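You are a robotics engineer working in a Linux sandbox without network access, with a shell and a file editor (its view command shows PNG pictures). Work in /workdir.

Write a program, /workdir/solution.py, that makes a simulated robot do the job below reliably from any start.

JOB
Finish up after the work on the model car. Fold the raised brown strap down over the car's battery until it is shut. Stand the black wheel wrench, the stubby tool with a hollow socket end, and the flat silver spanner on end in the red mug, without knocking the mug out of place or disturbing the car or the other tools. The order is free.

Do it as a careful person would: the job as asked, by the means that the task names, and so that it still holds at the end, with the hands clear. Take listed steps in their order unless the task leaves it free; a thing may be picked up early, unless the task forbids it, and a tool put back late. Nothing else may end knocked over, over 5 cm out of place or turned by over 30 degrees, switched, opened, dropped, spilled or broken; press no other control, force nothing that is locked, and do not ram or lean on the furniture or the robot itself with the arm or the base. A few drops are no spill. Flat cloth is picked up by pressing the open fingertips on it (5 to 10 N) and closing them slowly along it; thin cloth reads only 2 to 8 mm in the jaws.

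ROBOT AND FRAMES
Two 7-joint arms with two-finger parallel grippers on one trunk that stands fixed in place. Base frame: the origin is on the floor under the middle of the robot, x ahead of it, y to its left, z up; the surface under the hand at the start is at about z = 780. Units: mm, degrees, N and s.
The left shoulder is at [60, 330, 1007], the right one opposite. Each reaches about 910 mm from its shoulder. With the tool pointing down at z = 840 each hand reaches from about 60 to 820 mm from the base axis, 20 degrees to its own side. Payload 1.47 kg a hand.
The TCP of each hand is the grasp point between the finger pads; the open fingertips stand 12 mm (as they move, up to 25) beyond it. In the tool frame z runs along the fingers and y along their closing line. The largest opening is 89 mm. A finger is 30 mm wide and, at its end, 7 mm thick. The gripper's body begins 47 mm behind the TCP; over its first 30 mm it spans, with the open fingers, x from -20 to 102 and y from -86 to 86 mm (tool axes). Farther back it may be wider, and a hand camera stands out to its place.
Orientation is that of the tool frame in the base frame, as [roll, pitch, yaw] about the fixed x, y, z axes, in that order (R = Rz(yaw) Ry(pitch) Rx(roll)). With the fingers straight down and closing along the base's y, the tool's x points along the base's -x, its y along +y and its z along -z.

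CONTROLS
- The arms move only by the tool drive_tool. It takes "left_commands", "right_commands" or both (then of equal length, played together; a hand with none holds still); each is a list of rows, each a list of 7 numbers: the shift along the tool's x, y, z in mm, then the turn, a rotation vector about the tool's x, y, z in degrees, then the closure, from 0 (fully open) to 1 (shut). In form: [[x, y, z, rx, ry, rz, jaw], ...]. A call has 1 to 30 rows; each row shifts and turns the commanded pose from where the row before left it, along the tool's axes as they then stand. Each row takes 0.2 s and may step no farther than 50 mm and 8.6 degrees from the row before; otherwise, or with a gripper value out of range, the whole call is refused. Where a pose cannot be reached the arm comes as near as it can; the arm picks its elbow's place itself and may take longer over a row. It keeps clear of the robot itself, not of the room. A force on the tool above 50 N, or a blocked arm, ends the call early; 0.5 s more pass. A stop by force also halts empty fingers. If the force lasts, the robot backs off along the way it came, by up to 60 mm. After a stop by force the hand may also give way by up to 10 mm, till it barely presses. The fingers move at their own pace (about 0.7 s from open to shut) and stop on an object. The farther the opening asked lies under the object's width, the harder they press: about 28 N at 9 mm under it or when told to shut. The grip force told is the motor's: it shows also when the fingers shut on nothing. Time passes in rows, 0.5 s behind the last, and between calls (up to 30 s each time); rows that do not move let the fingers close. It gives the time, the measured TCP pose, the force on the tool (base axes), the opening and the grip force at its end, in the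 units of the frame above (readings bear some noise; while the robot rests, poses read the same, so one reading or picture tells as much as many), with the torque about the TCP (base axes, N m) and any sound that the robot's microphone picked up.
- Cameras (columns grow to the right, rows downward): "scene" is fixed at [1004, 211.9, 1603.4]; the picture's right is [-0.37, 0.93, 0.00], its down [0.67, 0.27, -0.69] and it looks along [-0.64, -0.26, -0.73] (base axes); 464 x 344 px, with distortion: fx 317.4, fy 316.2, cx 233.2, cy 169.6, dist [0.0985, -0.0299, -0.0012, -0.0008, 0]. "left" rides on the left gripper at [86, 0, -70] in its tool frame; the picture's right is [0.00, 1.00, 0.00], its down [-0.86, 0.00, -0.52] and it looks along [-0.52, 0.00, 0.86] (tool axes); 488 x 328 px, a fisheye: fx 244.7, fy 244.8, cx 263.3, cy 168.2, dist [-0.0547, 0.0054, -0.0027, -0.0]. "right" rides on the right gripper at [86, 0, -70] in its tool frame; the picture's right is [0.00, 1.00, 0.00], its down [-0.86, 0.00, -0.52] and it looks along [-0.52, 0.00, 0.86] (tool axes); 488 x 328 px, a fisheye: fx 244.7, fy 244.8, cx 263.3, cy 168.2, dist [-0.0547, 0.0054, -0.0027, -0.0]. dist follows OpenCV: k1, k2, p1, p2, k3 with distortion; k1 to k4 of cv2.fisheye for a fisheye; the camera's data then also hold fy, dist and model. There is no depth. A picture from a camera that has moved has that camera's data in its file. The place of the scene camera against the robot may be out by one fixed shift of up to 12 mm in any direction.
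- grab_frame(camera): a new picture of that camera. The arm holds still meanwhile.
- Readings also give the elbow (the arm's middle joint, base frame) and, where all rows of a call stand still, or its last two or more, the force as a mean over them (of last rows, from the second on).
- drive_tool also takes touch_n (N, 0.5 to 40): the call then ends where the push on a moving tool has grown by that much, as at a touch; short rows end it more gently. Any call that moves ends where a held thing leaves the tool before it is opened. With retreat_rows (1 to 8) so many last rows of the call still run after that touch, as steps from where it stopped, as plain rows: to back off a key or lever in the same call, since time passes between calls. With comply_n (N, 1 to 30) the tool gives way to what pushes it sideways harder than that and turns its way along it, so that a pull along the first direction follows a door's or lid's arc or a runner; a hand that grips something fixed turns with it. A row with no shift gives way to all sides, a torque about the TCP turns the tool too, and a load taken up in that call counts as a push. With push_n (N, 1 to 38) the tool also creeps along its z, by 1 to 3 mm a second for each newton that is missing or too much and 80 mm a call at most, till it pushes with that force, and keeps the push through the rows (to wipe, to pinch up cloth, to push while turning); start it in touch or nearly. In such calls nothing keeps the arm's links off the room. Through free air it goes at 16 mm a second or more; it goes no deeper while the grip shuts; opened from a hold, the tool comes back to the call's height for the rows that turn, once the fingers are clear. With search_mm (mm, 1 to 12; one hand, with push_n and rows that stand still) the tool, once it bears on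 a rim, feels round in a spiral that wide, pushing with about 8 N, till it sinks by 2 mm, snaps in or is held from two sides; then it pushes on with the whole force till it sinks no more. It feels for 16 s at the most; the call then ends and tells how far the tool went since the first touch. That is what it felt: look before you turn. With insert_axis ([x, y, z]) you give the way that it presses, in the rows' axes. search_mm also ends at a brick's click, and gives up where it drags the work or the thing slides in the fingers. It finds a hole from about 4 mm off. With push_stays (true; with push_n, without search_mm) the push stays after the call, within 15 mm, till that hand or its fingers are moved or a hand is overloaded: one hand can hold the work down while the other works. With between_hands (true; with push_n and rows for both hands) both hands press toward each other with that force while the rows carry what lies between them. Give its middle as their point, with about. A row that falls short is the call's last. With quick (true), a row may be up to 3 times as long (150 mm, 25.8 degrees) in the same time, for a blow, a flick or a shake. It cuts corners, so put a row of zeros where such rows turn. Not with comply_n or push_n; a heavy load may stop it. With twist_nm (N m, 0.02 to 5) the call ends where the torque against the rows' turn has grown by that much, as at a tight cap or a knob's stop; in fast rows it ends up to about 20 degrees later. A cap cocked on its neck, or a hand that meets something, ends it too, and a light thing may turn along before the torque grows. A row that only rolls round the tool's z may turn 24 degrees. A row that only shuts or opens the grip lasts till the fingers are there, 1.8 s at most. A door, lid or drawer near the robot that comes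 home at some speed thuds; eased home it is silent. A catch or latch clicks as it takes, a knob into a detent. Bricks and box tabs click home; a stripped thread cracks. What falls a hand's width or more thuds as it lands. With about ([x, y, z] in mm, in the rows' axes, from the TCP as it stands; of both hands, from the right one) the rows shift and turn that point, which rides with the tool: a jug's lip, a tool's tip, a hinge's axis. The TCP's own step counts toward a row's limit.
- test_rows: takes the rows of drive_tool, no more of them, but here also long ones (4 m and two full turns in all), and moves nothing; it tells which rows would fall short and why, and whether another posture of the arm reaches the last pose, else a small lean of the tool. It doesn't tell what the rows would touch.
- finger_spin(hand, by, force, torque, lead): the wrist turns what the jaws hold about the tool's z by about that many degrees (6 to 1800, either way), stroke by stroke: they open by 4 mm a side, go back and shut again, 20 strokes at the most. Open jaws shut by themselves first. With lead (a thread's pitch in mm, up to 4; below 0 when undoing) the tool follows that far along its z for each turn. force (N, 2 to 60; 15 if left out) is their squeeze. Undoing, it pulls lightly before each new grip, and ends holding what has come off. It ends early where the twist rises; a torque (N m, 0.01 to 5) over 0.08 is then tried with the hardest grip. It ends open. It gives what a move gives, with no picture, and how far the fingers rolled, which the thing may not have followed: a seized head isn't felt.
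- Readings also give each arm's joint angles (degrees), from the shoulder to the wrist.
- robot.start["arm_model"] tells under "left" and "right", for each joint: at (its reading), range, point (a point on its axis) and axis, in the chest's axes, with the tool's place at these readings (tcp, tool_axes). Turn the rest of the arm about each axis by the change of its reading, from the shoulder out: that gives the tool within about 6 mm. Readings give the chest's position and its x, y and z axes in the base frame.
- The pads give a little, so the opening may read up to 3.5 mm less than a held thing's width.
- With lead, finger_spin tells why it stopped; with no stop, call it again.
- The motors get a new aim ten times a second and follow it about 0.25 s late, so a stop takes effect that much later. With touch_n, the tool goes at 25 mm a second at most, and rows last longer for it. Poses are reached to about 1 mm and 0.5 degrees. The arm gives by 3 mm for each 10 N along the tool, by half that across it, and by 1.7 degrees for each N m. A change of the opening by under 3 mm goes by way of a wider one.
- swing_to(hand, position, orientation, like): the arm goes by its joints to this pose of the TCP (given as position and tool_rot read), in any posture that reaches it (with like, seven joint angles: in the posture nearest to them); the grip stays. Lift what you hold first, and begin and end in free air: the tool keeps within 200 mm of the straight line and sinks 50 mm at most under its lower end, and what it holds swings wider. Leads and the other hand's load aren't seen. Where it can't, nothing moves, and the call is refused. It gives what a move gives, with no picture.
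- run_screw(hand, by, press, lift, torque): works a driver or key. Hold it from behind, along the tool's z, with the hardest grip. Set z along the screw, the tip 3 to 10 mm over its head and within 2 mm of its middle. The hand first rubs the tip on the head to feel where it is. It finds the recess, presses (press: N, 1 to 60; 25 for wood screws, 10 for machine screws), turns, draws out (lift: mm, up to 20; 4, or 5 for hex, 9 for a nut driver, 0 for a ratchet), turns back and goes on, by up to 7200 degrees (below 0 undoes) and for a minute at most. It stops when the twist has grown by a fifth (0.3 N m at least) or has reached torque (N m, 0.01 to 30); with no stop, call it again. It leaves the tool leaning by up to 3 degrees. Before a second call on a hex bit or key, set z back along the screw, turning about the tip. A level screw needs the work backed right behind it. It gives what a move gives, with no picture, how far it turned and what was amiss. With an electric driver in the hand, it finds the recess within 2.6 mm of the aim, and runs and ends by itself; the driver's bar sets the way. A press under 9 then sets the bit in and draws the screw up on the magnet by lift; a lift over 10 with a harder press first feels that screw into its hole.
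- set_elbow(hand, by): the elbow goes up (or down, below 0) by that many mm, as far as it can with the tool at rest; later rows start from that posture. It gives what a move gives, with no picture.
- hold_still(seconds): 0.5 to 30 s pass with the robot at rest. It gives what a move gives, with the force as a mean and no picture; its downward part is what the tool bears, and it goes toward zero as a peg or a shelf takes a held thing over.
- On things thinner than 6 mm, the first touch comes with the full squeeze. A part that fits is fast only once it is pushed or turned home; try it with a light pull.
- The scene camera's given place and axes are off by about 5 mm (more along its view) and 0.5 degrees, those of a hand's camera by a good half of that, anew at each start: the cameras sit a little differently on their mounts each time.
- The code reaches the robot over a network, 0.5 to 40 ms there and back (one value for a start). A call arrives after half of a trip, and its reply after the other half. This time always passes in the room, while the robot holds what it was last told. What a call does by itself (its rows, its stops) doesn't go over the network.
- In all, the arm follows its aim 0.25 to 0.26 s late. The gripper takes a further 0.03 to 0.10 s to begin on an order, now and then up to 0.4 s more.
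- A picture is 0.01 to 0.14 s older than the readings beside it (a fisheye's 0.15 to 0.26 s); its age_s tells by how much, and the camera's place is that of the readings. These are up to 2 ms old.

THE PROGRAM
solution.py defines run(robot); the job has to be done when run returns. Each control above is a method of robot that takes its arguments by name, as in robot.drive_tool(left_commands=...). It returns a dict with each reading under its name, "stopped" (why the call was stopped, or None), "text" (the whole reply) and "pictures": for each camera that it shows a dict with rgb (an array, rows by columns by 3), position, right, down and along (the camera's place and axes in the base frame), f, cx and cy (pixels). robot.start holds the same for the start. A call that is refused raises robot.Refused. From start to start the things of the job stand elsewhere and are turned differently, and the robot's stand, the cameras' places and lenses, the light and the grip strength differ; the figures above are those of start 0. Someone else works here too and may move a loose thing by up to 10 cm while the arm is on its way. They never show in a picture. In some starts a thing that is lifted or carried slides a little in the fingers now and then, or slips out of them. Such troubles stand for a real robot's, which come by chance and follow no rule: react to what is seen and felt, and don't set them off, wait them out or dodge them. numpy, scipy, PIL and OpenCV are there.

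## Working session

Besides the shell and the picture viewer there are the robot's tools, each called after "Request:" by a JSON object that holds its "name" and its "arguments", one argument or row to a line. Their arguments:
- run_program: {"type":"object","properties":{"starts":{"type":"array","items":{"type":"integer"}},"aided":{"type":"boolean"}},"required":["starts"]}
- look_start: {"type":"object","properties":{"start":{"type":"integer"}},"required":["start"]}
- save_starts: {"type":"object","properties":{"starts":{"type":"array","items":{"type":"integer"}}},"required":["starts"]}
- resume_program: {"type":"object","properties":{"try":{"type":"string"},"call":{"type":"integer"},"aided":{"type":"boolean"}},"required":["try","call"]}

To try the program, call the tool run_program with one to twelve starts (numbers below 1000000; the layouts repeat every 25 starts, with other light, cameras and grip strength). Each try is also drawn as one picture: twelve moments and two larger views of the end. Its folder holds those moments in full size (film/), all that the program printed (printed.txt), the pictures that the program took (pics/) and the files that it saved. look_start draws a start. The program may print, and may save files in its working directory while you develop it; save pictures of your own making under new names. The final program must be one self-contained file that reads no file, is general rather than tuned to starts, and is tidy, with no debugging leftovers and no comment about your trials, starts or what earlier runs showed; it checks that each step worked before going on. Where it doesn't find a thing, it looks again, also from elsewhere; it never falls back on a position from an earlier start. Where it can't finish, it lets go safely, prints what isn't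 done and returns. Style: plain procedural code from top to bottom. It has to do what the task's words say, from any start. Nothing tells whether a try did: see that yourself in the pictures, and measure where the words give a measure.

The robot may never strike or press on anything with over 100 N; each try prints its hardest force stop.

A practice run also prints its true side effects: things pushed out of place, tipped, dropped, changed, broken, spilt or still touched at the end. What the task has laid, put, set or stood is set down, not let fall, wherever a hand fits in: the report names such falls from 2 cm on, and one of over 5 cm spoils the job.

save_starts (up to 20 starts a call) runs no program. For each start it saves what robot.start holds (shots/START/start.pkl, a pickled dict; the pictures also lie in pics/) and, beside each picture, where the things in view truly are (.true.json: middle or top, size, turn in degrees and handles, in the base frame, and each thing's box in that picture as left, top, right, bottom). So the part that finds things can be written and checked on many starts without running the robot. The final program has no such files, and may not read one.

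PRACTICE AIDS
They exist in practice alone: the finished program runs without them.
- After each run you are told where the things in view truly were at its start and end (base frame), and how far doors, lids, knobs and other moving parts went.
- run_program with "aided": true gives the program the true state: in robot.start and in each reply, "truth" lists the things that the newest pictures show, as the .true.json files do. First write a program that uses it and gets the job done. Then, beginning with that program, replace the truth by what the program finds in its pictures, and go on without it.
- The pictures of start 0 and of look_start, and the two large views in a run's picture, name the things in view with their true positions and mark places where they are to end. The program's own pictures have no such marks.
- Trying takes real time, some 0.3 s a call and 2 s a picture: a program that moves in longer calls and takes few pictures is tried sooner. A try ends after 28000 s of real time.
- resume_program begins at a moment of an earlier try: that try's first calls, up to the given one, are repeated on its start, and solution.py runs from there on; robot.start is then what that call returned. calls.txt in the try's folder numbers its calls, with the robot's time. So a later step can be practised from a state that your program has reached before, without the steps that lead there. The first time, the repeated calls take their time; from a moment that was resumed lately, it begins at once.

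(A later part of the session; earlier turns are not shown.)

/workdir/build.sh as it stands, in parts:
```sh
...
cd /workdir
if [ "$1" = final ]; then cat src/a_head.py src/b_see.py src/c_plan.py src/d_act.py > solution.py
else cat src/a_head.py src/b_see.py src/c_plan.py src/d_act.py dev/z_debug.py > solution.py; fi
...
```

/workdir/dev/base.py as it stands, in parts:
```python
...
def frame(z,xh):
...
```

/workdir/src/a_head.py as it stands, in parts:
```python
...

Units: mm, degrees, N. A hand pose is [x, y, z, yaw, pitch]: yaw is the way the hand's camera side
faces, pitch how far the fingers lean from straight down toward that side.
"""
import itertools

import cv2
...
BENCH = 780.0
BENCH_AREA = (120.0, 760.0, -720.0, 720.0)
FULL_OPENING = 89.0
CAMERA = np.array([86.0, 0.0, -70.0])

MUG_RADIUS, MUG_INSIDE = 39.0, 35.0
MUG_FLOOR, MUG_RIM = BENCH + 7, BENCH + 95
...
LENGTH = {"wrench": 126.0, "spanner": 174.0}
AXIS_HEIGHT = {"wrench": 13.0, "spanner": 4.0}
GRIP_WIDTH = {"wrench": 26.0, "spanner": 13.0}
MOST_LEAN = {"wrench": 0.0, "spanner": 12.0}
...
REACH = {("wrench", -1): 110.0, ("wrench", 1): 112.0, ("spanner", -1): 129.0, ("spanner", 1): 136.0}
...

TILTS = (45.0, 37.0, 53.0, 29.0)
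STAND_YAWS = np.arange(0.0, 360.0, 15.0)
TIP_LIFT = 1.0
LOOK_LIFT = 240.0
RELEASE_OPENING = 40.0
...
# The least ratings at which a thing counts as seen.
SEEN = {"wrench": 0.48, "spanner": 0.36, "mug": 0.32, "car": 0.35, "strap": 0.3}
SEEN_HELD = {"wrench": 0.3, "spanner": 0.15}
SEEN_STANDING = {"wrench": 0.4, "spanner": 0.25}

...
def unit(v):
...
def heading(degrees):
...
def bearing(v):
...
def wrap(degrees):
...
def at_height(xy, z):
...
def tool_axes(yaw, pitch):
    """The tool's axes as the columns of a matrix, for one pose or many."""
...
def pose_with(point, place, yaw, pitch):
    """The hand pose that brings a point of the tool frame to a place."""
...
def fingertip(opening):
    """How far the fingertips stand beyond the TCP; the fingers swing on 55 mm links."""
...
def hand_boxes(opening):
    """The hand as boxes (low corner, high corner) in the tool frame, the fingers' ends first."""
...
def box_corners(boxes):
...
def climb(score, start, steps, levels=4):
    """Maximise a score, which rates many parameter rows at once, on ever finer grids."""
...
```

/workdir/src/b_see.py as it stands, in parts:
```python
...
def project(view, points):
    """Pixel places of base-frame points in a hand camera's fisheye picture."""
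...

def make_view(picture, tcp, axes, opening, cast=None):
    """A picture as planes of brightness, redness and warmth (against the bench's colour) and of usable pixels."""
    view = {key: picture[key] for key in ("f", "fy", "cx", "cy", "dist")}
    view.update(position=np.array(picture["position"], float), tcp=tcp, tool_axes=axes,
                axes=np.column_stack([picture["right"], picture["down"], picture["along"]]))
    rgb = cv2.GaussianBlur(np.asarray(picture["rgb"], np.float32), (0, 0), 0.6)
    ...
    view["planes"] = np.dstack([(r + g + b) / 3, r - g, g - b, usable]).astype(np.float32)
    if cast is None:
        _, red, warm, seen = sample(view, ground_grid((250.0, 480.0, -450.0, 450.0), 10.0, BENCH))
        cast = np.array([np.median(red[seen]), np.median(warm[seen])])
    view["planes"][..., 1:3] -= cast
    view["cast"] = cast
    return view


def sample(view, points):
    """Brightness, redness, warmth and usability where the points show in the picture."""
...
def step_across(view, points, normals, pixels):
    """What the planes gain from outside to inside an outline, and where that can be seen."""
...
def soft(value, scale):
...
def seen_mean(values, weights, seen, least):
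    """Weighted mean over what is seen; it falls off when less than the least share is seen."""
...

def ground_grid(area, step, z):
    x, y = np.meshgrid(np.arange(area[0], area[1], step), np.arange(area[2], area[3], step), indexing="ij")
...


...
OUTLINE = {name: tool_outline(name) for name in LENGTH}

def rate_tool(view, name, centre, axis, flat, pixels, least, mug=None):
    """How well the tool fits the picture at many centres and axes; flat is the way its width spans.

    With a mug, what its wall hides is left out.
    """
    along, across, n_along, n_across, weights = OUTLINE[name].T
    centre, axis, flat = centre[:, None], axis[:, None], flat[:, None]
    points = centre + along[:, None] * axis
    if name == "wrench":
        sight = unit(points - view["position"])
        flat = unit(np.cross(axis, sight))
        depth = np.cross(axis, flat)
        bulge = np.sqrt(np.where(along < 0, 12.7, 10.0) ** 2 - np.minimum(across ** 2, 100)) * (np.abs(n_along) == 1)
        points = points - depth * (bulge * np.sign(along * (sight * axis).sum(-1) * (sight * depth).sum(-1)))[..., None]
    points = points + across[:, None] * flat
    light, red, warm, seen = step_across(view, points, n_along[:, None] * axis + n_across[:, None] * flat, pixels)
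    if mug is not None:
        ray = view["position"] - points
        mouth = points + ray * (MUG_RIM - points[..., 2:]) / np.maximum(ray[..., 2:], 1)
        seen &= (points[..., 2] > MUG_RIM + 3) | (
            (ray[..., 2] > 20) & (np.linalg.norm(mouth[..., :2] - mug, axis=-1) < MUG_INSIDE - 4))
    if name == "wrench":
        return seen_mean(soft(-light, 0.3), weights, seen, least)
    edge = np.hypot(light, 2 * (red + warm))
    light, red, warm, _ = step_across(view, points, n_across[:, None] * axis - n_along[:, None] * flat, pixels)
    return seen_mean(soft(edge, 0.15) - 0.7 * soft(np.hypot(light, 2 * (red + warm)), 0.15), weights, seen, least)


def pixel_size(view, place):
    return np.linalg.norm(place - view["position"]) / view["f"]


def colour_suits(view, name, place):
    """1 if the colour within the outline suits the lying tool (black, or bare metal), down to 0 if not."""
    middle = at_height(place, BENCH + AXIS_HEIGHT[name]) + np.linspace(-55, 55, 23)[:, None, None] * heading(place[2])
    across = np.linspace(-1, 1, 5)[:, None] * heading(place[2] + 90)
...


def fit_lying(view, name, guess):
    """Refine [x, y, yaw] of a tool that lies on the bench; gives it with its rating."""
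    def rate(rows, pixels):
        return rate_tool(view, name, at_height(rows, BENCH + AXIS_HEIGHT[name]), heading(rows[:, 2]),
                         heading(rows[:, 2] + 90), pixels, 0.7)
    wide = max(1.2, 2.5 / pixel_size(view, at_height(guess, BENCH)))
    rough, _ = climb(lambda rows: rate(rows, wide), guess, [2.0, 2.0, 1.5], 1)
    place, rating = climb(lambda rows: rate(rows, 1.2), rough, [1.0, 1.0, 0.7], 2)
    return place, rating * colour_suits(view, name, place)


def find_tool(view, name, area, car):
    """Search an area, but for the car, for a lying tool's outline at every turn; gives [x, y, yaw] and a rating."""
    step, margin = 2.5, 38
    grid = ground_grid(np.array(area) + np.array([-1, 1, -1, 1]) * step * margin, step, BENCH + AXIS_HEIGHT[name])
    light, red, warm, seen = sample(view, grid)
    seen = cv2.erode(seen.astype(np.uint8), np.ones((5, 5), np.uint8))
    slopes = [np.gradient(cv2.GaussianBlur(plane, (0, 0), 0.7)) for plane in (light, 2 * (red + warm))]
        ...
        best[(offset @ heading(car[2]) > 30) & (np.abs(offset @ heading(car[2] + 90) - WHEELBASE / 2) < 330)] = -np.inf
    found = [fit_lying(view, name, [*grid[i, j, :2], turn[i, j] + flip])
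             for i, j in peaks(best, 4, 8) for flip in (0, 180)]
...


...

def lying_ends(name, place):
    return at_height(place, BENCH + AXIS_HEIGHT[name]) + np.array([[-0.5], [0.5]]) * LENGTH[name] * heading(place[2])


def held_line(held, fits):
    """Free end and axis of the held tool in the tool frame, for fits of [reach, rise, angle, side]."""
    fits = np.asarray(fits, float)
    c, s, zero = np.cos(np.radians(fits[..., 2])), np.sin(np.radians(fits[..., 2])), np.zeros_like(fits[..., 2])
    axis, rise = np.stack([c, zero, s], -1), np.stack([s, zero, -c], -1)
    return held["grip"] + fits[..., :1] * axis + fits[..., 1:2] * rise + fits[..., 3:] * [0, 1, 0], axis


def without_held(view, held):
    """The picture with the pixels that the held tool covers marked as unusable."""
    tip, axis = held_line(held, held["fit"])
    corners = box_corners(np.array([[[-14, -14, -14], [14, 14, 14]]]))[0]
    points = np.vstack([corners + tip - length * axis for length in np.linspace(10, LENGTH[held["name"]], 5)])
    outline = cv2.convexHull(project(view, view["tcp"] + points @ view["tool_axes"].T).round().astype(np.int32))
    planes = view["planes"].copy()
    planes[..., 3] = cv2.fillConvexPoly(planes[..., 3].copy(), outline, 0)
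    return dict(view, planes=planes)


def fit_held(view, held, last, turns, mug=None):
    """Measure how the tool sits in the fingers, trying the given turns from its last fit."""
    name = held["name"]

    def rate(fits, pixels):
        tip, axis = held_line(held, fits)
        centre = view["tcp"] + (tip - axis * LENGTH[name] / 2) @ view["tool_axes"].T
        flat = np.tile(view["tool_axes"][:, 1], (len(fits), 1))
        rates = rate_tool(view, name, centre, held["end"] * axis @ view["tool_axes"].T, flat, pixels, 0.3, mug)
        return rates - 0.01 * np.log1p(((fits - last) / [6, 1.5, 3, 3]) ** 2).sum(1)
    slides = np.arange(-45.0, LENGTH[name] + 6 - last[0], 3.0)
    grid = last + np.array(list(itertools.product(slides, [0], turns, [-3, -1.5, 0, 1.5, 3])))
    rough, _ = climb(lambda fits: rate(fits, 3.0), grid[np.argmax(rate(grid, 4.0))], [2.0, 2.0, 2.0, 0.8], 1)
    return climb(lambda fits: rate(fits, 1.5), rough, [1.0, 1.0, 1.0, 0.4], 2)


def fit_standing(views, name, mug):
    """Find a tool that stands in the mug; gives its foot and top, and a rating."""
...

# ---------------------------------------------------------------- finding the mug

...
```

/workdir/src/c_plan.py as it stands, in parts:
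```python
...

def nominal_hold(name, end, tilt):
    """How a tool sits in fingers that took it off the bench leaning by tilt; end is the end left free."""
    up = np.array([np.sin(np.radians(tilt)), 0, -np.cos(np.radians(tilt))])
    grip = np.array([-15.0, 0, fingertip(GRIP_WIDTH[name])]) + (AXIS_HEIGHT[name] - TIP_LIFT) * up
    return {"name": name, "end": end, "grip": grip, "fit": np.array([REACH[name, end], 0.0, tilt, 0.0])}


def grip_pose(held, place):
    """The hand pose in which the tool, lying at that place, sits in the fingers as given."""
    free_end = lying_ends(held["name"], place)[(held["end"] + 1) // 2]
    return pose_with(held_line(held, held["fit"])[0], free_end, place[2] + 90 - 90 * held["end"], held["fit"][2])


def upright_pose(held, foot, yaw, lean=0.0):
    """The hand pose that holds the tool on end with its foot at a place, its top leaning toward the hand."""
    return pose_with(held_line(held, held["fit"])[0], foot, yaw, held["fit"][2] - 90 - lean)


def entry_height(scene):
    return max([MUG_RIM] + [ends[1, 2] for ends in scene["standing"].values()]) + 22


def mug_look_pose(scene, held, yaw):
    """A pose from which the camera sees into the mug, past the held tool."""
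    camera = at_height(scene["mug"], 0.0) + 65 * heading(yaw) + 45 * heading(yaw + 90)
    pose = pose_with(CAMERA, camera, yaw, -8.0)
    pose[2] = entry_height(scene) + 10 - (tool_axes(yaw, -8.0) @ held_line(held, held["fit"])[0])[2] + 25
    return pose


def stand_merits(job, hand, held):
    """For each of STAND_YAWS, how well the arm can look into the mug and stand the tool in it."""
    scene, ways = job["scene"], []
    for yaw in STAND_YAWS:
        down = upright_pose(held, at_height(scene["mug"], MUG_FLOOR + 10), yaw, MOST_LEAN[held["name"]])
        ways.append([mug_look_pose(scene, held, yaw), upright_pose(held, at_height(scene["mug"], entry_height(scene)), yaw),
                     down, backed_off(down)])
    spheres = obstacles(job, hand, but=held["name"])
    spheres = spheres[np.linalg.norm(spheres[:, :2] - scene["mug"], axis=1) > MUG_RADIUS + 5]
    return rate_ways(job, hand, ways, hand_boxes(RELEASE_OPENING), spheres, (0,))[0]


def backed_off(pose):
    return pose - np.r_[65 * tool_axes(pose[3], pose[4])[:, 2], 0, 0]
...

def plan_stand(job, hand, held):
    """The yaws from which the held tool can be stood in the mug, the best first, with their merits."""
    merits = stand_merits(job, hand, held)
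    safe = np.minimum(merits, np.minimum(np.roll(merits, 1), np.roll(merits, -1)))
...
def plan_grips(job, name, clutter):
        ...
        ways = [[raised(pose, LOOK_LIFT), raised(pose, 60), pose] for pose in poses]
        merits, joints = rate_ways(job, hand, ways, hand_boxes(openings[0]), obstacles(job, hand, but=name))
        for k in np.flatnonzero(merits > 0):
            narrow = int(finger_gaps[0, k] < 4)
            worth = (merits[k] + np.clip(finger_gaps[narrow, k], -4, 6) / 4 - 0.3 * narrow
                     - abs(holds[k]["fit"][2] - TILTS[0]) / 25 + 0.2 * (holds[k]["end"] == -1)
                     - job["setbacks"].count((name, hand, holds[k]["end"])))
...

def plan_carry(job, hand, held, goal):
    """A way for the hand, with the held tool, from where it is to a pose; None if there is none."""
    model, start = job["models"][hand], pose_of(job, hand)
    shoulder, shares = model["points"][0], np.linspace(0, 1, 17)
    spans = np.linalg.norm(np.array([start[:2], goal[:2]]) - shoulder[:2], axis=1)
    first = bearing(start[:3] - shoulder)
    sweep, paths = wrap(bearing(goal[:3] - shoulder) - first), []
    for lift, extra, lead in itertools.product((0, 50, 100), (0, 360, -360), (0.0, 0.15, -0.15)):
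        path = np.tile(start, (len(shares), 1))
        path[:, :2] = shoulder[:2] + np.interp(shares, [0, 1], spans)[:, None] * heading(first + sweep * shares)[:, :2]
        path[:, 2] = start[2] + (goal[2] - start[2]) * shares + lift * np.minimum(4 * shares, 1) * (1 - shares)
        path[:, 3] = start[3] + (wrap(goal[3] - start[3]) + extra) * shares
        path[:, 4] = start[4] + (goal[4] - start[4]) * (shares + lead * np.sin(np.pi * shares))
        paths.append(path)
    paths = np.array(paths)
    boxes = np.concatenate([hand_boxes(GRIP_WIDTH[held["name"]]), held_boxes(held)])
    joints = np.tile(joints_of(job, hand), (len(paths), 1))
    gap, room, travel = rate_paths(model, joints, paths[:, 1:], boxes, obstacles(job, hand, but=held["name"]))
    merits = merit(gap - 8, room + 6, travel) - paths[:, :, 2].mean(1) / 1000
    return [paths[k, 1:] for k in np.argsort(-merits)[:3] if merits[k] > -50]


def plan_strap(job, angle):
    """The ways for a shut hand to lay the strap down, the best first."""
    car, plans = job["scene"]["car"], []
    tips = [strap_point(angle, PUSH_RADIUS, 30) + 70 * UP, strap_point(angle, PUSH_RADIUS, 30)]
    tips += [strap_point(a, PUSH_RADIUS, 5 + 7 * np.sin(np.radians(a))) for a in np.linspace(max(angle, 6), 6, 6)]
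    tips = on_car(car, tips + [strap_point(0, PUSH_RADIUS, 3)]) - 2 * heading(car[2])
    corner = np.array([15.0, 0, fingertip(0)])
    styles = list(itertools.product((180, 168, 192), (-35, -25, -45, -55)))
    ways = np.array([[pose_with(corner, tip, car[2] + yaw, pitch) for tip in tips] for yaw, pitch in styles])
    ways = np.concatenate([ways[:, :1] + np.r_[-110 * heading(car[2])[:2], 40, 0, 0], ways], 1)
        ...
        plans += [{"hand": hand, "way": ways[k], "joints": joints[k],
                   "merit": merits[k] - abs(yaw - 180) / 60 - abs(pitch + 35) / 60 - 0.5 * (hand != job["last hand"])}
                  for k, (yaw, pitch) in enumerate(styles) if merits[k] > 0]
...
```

```bash
cd /workdir; cp -r src dev/src_v1; python3 - <<'E'
s=open('src/a_head.py').read()
s=s.replace('''TILTS = (45.0, 37.0, 53.0, 29.0)
STAND_YAWS = np.arange(0.0, 360.0, 15.0)
TIP_LIFT = 1.0
''','''TILTS = (45.0, 37.0, 53.0, 29.0, 21.0)
STAND_YAWS = np.arange(0.0, 360.0, 15.0)
''')
s=s.replace('''BENCH_AREA = (120.0, 760.0, -720.0, 720.0)
''','''BENCH_AREA = (120.0, 760.0, -720.0, 720.0)
BENCH_MIDDLE_X = 380.0
''')
s=s.replace('''Units: mm, degrees, N. A hand pose is [x, y, z, yaw, pitch]: yaw is the way the hand's camera side
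faces, pitch how far the fingers lean from straight down toward that side.
''','''Units: mm, degrees, N. A hand pose is [x, y, z, yaw, pitch]: yaw is the way the hand's camera side
faces, pitch how far the fingers lean from straight down toward that side. A lying tool's place is
[x, y, yaw, height of what it lies on]. A held tool's fit is [x, y, z, angle]: its free end in the
tool frame, and the angle of its axis from the tool frame's x toward its z.
''')
s=s.replace('''"mug": 0.32, "car": 0.35, "strap": 0.3}
SEEN_HELD = {"wrench": 0.3, "spanner": 0.15}
SEEN_STANDING = {"wrench": 0.4, "spanner": 0.25}''','''"mug": 0.3, "car": 0.35, "strap": 0.3, "fingers": 0.45}
SEEN_HELD = {"wrench": 0.4, "spanner": 0.25}
SEEN_STANDING = {"wrench": 0.38, "spanner": 0.3}''')
open('src/a_head.py','w').write(s)

s=open('src/b_see.py').read()
s=s.replace('''def make_view(picture, tcp, axes, opening, cast=None):
    """A picture as planes of brightness, redness and warmth (against the bench's colour) and of usable pixels."""
    view = {key: picture[key] for key in ("f", "fy", "cx", "cy", "dist")}
    view.update(position=np.array(picture["position"], float), tcp=tcp, tool_axes=axes,
''','''def make_view(picture, tcp, axes, opening, camera):
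    """A picture as planes of brightness, redness and warmth (against the bench's colour) and of usable pixels."""
    view = {key: picture[key] for key in ("f", "fy", "cx", "cy", "dist")}
    view.update(position=picture["position"] + axes @ camera["shift"], tcp=tcp, tool_axes=axes,
''')
s=s.replace('''    if cast is None:
''','''    if "cast" not in camera:
''').replace('''        cast = np.array([np.median(red[seen]), np.median(warm[seen])])
    view["planes"][..., 1:3] -= cast
    view["cast"] = cast
''','''        camera["cast"] = np.array([np.median(red[seen]), np.median(warm[seen])])
    view["planes"][..., 1:3] -= camera["cast"]
''')
s=s.replace('''def ground_grid(''','''def fit_camera(view, opening):
    """How far the camera sits from where the view has it (tool axes), by the edges of the open fingers."""
    w, tip = opening / 2, fingertip(opening) - 3
    edges = (([15, w + 7, tip - 11], [15, w + 7, tip - 1], [0, 1, 0]), ([15, w + 6, tip], [15, w + 3, tip], [0, 0, 1]),
             ([12, w, tip - 1], [-12, w, tip - 1], [0, -1, 0]), ([-14, w, tip - 5], [-14, w, tip - 35], [0, -1, 0]))
    edges = np.concatenate([np.stack([np.linspace(a, b, 8), np.tile(normal, (8, 1))], 1) for a, b, normal in edges])
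    points, normals = np.concatenate([edges, edges * [1, -1, 1]]).transpose(1, 0, 2) @ view["tool_axes"].T

    def rate(shifts, pixels):
        moved = view["tcp"] + points - (shifts @ view["tool_axes"].T)[:, None]
        return soft(-step_across(view, moved, normals, pixels)[0], 0.4).mean(1)
    grid = np.array(list(itertools.product(np.arange(-6.0, 6.1, 1.5), repeat=3)))
    rough, _ = climb(lambda shifts: rate(shifts, 2.0), grid[np.argmax(rate(grid, 3.0))], [0.8] * 3, 1)
    return climb(lambda shifts: rate(shifts, 1.3), rough, [0.4] * 3, 2)


def ground_grid(''')
a=s.index('def rate_tool('); b=s.index('def pixel_size(')
s=s[:a]+'''def rate_tool(view, name, centre, axis, flat, pixels, least, mug=None):
    """How well the tool fits the picture at many centres and axes; flat is the way its width spans.

    With a mug, what its wall hides is left out.
    """
    along, across, n_along, n_across, weights = OUTLINE[name].T
    axis, flat = axis[:, None], flat[:, None]
    points = centre[:, None] + along[:, None] * axis
    sight = unit(points - view["position"])
    aside = unit(np.cross(axis, sight))
    if name == "wrench":
        depth = np.cross(axis, aside)
        bulge = np.sqrt(np.where(along < 0, 12.7, 10.0) ** 2 - np.minimum(across ** 2, 100)) * (np.abs(n_along) == 1)
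        points = points - depth * (bulge * np.sign(along * (sight * axis).sum(-1) * (sight * depth).sum(-1)))[..., None]
        points = points + across[:, None] * aside
    else:
        face_on = (aside * flat).sum(-1, keepdims=True)
        aside = aside * np.where(face_on < 0, -1, 1)
        points = points + across[:, None] * flat + 2.2 * (1 - face_on ** 2) * n_across[:, None] * aside
    light, red, warm, seen = step_across(view, points, n_along[:, None] * axis + n_across[:, None] * aside, pixels)
    if mug is not None:
        ray = view["position"] - points
        mouth = points + ray * (MUG_RIM - points[..., 2:]) / np.maximum(ray[..., 2:], 1)
        seen &= (points[..., 2] > MUG_RIM + 3) | (np.linalg.norm(mouth[..., :2] - mug, axis=-1) < MUG_INSIDE - 3)
    if name == "wrench":
        return seen_mean(soft(-light, 0.3), weights, seen, least)
    edge = np.hypot(light, 2 * (red + warm))
    light, red, warm, _ = step_across(view, points, n_across[:, None] * axis - n_along[:, None] * aside, pixels)
    return seen_mean(soft(edge, 0.15) - 0.7 * soft(np.hypot(light, 2 * (red + warm)), 0.15), weights, seen, least)


'''+s[b:]
s=s.replace('middle = at_height(place, BENCH + AXIS_HEIGHT[name]) + np.linspace(-55, 55, 23)[:, None, None] * heading(place[2])','middle = lying_ends(name, place).mean(0) + np.linspace(-55, 55, 23)[:, None, None] * heading(place[2])')
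a=s.index('def fit_lying('); b=s.index('    light, red, warm, seen = sample(view, grid)\n    seen = cv2.erode')
s=s[:a]+'''def fit_lying(view, name, guess):
    """Refine the place of a lying tool; gives it with its rating."""
    def rate(rows, pixels):
        return rate_tool(view, name, at_height(rows, guess[3] + AXIS_HEIGHT[name]), heading(rows[:, 2]),
                         heading(rows[:, 2] + 90), pixels, 0.7)
    wide = max(1.2, 2.5 / pixel_size(view, at_height(guess, guess[3])))
    rough, _ = climb(lambda rows: rate(rows, wide), guess[:3], [2.0, 2.0, 1.5], 1)
    place, rating = climb(lambda rows: rate(rows, 1.2), rough, [1.0, 1.0, 0.7], 2)
    place = np.r_[place, guess[3]]
    return place, rating * colour_suits(view, name, place)


def find_tool(view, name, area, car, level=BENCH):
    """Search an area, but for the car, for a lying tool's outline at every turn; gives its place and a rating."""
    step, margin = 2.5, 38
    grid = ground_grid(np.array(area) + np.array([-1, 1, -1, 1]) * step * margin, step, level + AXIS_HEIGHT[name])
'''+s[b:]
s=s.replace('[*grid[i, j, :2], turn[i, j] + flip])','[*grid[i, j, :2], turn[i, j] + flip, level])')
a=s.index('def lying_ends('); b=s.index('# ---------------------------------------------------------------- finding the mug')
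s=s[:a]+'''def lying_ends(name, place):
    return at_height(place, place[3] + AXIS_HEIGHT[name]) + np.array([[-0.5], [0.5]]) * LENGTH[name] * heading(place[2])


def held_axis(fit):
    """The way from the fingers to the held tool's free end, in the tool frame."""
    return heading(fit[..., 3])[..., [0, 2, 1]]


def held_ends(held, fit):
    return fit[:3] - np.array([[0.0], [LENGTH[held["name"]]]]) * held_axis(fit)


def without_held(view, held):
    """The picture with the pixels that the held tool covers marked as unusable."""
    points = box_corners(held_boxes(held)).reshape(-1, 3)
    outline = cv2.convexHull(project(view, view["tcp"] + points @ view["tool_axes"].T).round().astype(np.int32))
    planes = view["planes"].copy()
    planes[..., 3] = cv2.fillConvexPoly(planes[..., 3].copy(), outline, 0)
    return dict(view, planes=planes)


def rate_held(view, held, fits, pixels):
    name, axis = held["name"], held_axis(fits) @ view["tool_axes"].T
    centre = view["tcp"] + fits[:, :3] @ view["tool_axes"].T - axis * LENGTH[name] / 2
    return rate_tool(view, name, centre, held["end"] * axis, np.tile(view["tool_axes"][:, 1], (len(fits), 1)), pixels, 0.5)


def fit_held(view, held, slides, turns):
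    """Measure how the tool sits in the fingers, trying slides along its axis and turns about the grip."""
    last, grip = held["fit"], held["grip"]
    reach = (last[:3] - grip) @ held_axis(last)
    sight = unit(last[:3] - CAMERA)
    ways = np.array([[sight[2], 0, -sight[0], 0], [*sight, 0], [0, 1, 0, 0], [0, 0, 0, 1]])

    def rate(rows, pixels):
        fits = last + rows @ ways
        off_grip = np.linalg.norm(np.cross(held_axis(fits), fits[:, :3] - grip), axis=1)
        return (rate_held(view, held, fits, pixels) - 0.01 * (off_grip / 2.5) ** 2
                - 0.01 * np.log1p((rows / [6, 6, 1, 3]) ** 2).sum(1))
    tried = np.array([[0, 0, 0, last[3] + turn] for turn in turns])
    tried = np.vstack([np.c_[grip + (reach + slide) * held_axis(tried), tried[:, 3]] for slide in slides])
    rows = (tried - last) @ ways.T
    found = []
    for k in np.argsort(-rate(rows, 3.5))[:3]:
        rough, _ = climb(lambda r: rate(r, 2.5), rows[k], [1.0, 2.5, 0.6, 1.5], 1)
        found.append(climb(lambda r: rate(r, 1.5), rough, [0.5, 1.2, 0.3, 0.7], 1))
    best, rating = max(found, key=lambda item: item[1])
    return last + best @ ways, rating


def fit_standing(views, name, mug):
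    """Find a tool that stands in the mug; gives its foot and top, and a rating."""
    room = MUG_INSIDE - AXIS_HEIGHT[name] + 2

    def line(rows):
        foot = at_height(mug + rows[:, :2], MUG_FLOOR + 2)
        return foot, unit(at_height(mug + rows[:, 2:4], MUG_RIM) - foot)

    def rate(rows, end, roll, pixels):
        foot, axis = line(rows)
        flat = unit(np.cross(axis, heading(roll)))
        rates = [rate_tool(view, name, foot + axis * LENGTH[name] / 2, end * axis, flat, pixels, 0.55, mug)
                 for view in views]
        outside = np.maximum(np.linalg.norm(rows.reshape(-1, 2, 2), axis=2) - room, 0).sum(1)
        return np.mean(rates, 0) - 0.03 * outside
    ring = heading(np.arange(0, 360, 12.0))[:, :2] * (room - 4)
    spots = np.vstack([[[0, 0]], ring[::5] / 2, ring[::3]])
    rows = np.array([[*foot, *mouth] for foot in spots for mouth in np.vstack([ring, spots[:7]])])
    kinds = [(end, roll) for end in (1, -1) for roll in ((0.0,) if name == "wrench" else (0.0, 45.0, 90.0, 135.0))]
    rates = np.array([rate(rows, *kind, 3.5) for kind in kinds])
    found = []
    for k in np.argsort(-rates.max(1))[:3]:
        rough, _ = climb(lambda r: rate(r, *kinds[k], 2.5), rows[np.argmax(rates[k])], [4.0, 4.0, 2.0, 2.0], 1)
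        found.append(climb(lambda r: rate(r, *kinds[k], 1.3), rough, [2.0, 2.0, 1.0, 1.0], 1))
    best, rating = max(found, key=lambda item: item[1])
    foot, axis = line(best[None])
    return np.vstack([foot, foot + axis * (LENGTH[name] - 2)]), rating


'''+s[b:]
open('src/b_see.py','w').write(s)

s=open('src/c_plan.py').read()
s=s.replace('''    tip, axis = held_line(held, held["fit"])
    centres = tip - np.linspace(10, LENGTH[held["name"]] - 10, 7)[:, None] * axis
''','''    centres = held["fit"][:3] - np.linspace(10, LENGTH[held["name"]] - 10, 7)[:, None] * held_axis(held["fit"])
''')
a=s.index('def nominal_hold('); b=s.index('def backed_off(')
s=s[:a]+'''def nominal_hold(name, end, tilt):
    """How a tool sits in fingers that took it off the bench leaning by tilt; end is the end left free."""
    fit = np.array([0.0, 0.0, 0.0, tilt])
    grip = np.array([-15.0, 0, fingertip(GRIP_WIDTH[name])]) + AXIS_HEIGHT[name] * tool_axes(0, tilt)[2]
    fit[:3] = grip + REACH[name, end] * held_axis(fit)
    return {"name": name, "end": end, "grip": grip, "fit": fit}


def grip_pose(held, place):
    """The hand pose in which the tool, lying at that place, sits in the fingers as given."""
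    free_end = lying_ends(held["name"], place)[(held["end"] + 1) // 2]
    return pose_with(held["fit"][:3], free_end, place[2] + 90 - 90 * held["end"], held["fit"][3])


def upright_pose(held, foot, yaw, lean=0.0):
    """The hand pose that holds the tool on end with its foot at a place, its top leaning toward the hand."""
    return pose_with(held["fit"][:3], foot, yaw, held["fit"][3] - 90 - lean)


def entry_height(scene):
    return max([MUG_RIM] + [ends[1, 2] for ends in scene["standing"].values()]) + 20


def way_to_mug(scene, held, yaw, source):
    """Poses beside the mug, on the side that the tool comes from: one to see into it, one with the tool on end."""
    inland = (source[:2] + [BENCH_MIDDLE_X, source[1]]) / 2 - scene["mug"]
    beside = at_height(scene["mug"], entry_height(scene)) + np.copysign(100, inland @ heading(yaw + 90)[:2]) * heading(yaw + 90)
    return [pose_with(held["fit"][:3], beside + 25 * heading(yaw), yaw, -10.0), upright_pose(held, beside, yaw)]


def stand_merits(job, hand, held, source):
    """For each of STAND_YAWS, how well the arm can look into the mug and stand the tool in it."""
    scene, ways = job["scene"], []
    for yaw in STAND_YAWS:
        above = upright_pose(held, at_height(scene["mug"], entry_height(scene)), yaw)
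        down = upright_pose(held, at_height(scene["mug"], MUG_FLOOR + 10), yaw, MOST_LEAN[held["name"]])
        ways.append(way_to_mug(scene, held, yaw, source) + [above, down, backed_off(down)])
    spheres = obstacles(job, hand, but=held["name"])
    spheres = spheres[np.linalg.norm(spheres[:, :2] - scene["mug"], axis=1) > MUG_RADIUS + 5]
    return rate_ways(job, hand, ways, hand_boxes(RELEASE_OPENING), spheres, (0,))[0]


'''+s[b:]
s=s.replace('''def plan_stand(job, hand, held):
    """The yaws from which the held tool can be stood in the mug, the best first, with their merits."""
    merits = stand_merits(job, hand, held)''','''def plan_stand(job, hand, held, source):
    """The yaws from which the held tool can be stood in the mug, the best first, with their merits."""
    merits = stand_merits(job, hand, held, source)''')
s=s.replace('''        merits, joints = rate_ways(job, hand, ways, hand_boxes(openings[0]), obstacles(job, hand, but=name))
''','''        spheres = obstacles(job, hand, but=name)
        if place[3] == MUG_RIM:
            spheres = spheres[(spheres[:, 2] > MUG_RIM) | (np.linalg.norm(spheres[:, :2] - place[:2], axis=1) > 130)]
        merits, joints = rate_ways(job, hand, ways, hand_boxes(openings[0]), spheres)
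''')
s=s.replace('abs(holds[k]["fit"][2] - TILTS[0])','abs(holds[k]["fit"][3] - TILTS[0])')
a=s.index('def plan_carry('); b=s.index('def plan_strap(')
s=s[:a]+'''def plan_carry(job, hand, held, goal):
    """Ways for the hand, with the held tool, from where it is to a pose, the best first.

    Low ways are preferred, and those that keep the tool over the bare bench.
    """
    model, start = job["models"][hand], pose_of(job, hand)
    shoulder, shares = model["points"][0], np.linspace(0, 1, 17)
    spans = np.linalg.norm(np.array([start[:2], goal[:2]]) - shoulder[:2], axis=1)
    first = bearing(start[:3] - shoulder)
    sweep, bow, paths = wrap(bearing(goal[:3] - shoulder) - first), np.sin(np.pi * shares), []
    for lift, bulge, extra, lead in itertools.product((0, 70), (0, 90, -90), (0, 360, -360), (0.0, 0.15, -0.15)):
        path = np.tile(start, (len(shares), 1))
        spread = np.interp(shares, [0, 1], spans) + bulge * bow
        path[:, :2] = shoulder[:2] + spread[:, None] * heading(first + sweep * shares)[:, :2]
        path[:, 2] = start[2] + (goal[2] - start[2]) * shares + lift * bow ** 0.5
        path[:, 3] = start[3] + (wrap(goal[3] - start[3]) + extra) * shares
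        path[:, 4] = start[4] + (goal[4] - start[4]) * (shares + lead * bow)
        paths.append(path)
    paths = np.array(paths)
    boxes = np.concatenate([hand_boxes(GRIP_WIDTH[held["name"]]), held_boxes(held)])
    joints = np.tile(joints_of(job, hand), (len(paths), 1))
    gap, room, travel = rate_paths(model, joints, paths[:, 1:], boxes, obstacles(job, hand, but=held["name"]))
    middle = paths[..., :3] + tool_axes(paths[..., 3], paths[..., 4]) @ held_ends(held, held["fit"]).mean(0)
    exposed = (np.clip(np.abs(middle[..., 0] - BENCH_MIDDLE_X) - 130, 0, 100) / 60
               + (np.linalg.norm(middle[..., :2] - job["scene"]["mug"], axis=-1) < 85))
    length = np.linalg.norm(np.diff(middle, axis=1), axis=-1).sum(1)
    merits = merit(gap - 8, room + 6, travel) - exposed.mean(1) - (length + 2 * middle[..., 2].mean(1)) / 1000
    return [paths[k, 1:] for k in np.argsort(-merits)[:3] if merits[k] > -50]


'''+s[b:]
s=s.replace('abs(pitch + 35) / 60 - 0.5','abs(pitch + 35) / 40 - 0.5')
open('src/c_plan.py','w').write(s)
E
grep -n "held_line\|\"fit\"\]\[2\]\|TIP_LIFT" src/*.py | cut -c1-140
```

```text
src/d_act.py:187:    tips, axes = held_line(held, [before, fit])
src/d_act.py:354:    drive(job, hand, [raised(pose_of(job, hand), TIP_LIFT + fingertip(GRIP_WIDTH[name]) - fingertip(plan["opening"]))])
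src/d_act.py:438:    foot = tcp + axes @ held_line(held, held["fit"])[0]
src/d_act.py:446:    rise = entry_height(job["scene"]) + 10 - (tcp + axes @ held_line(held, held["fit"])[0])[2]
src/d_act.py:463:    pose = np.r_[held["taken_at"][:4], held["fit"][2]]
```

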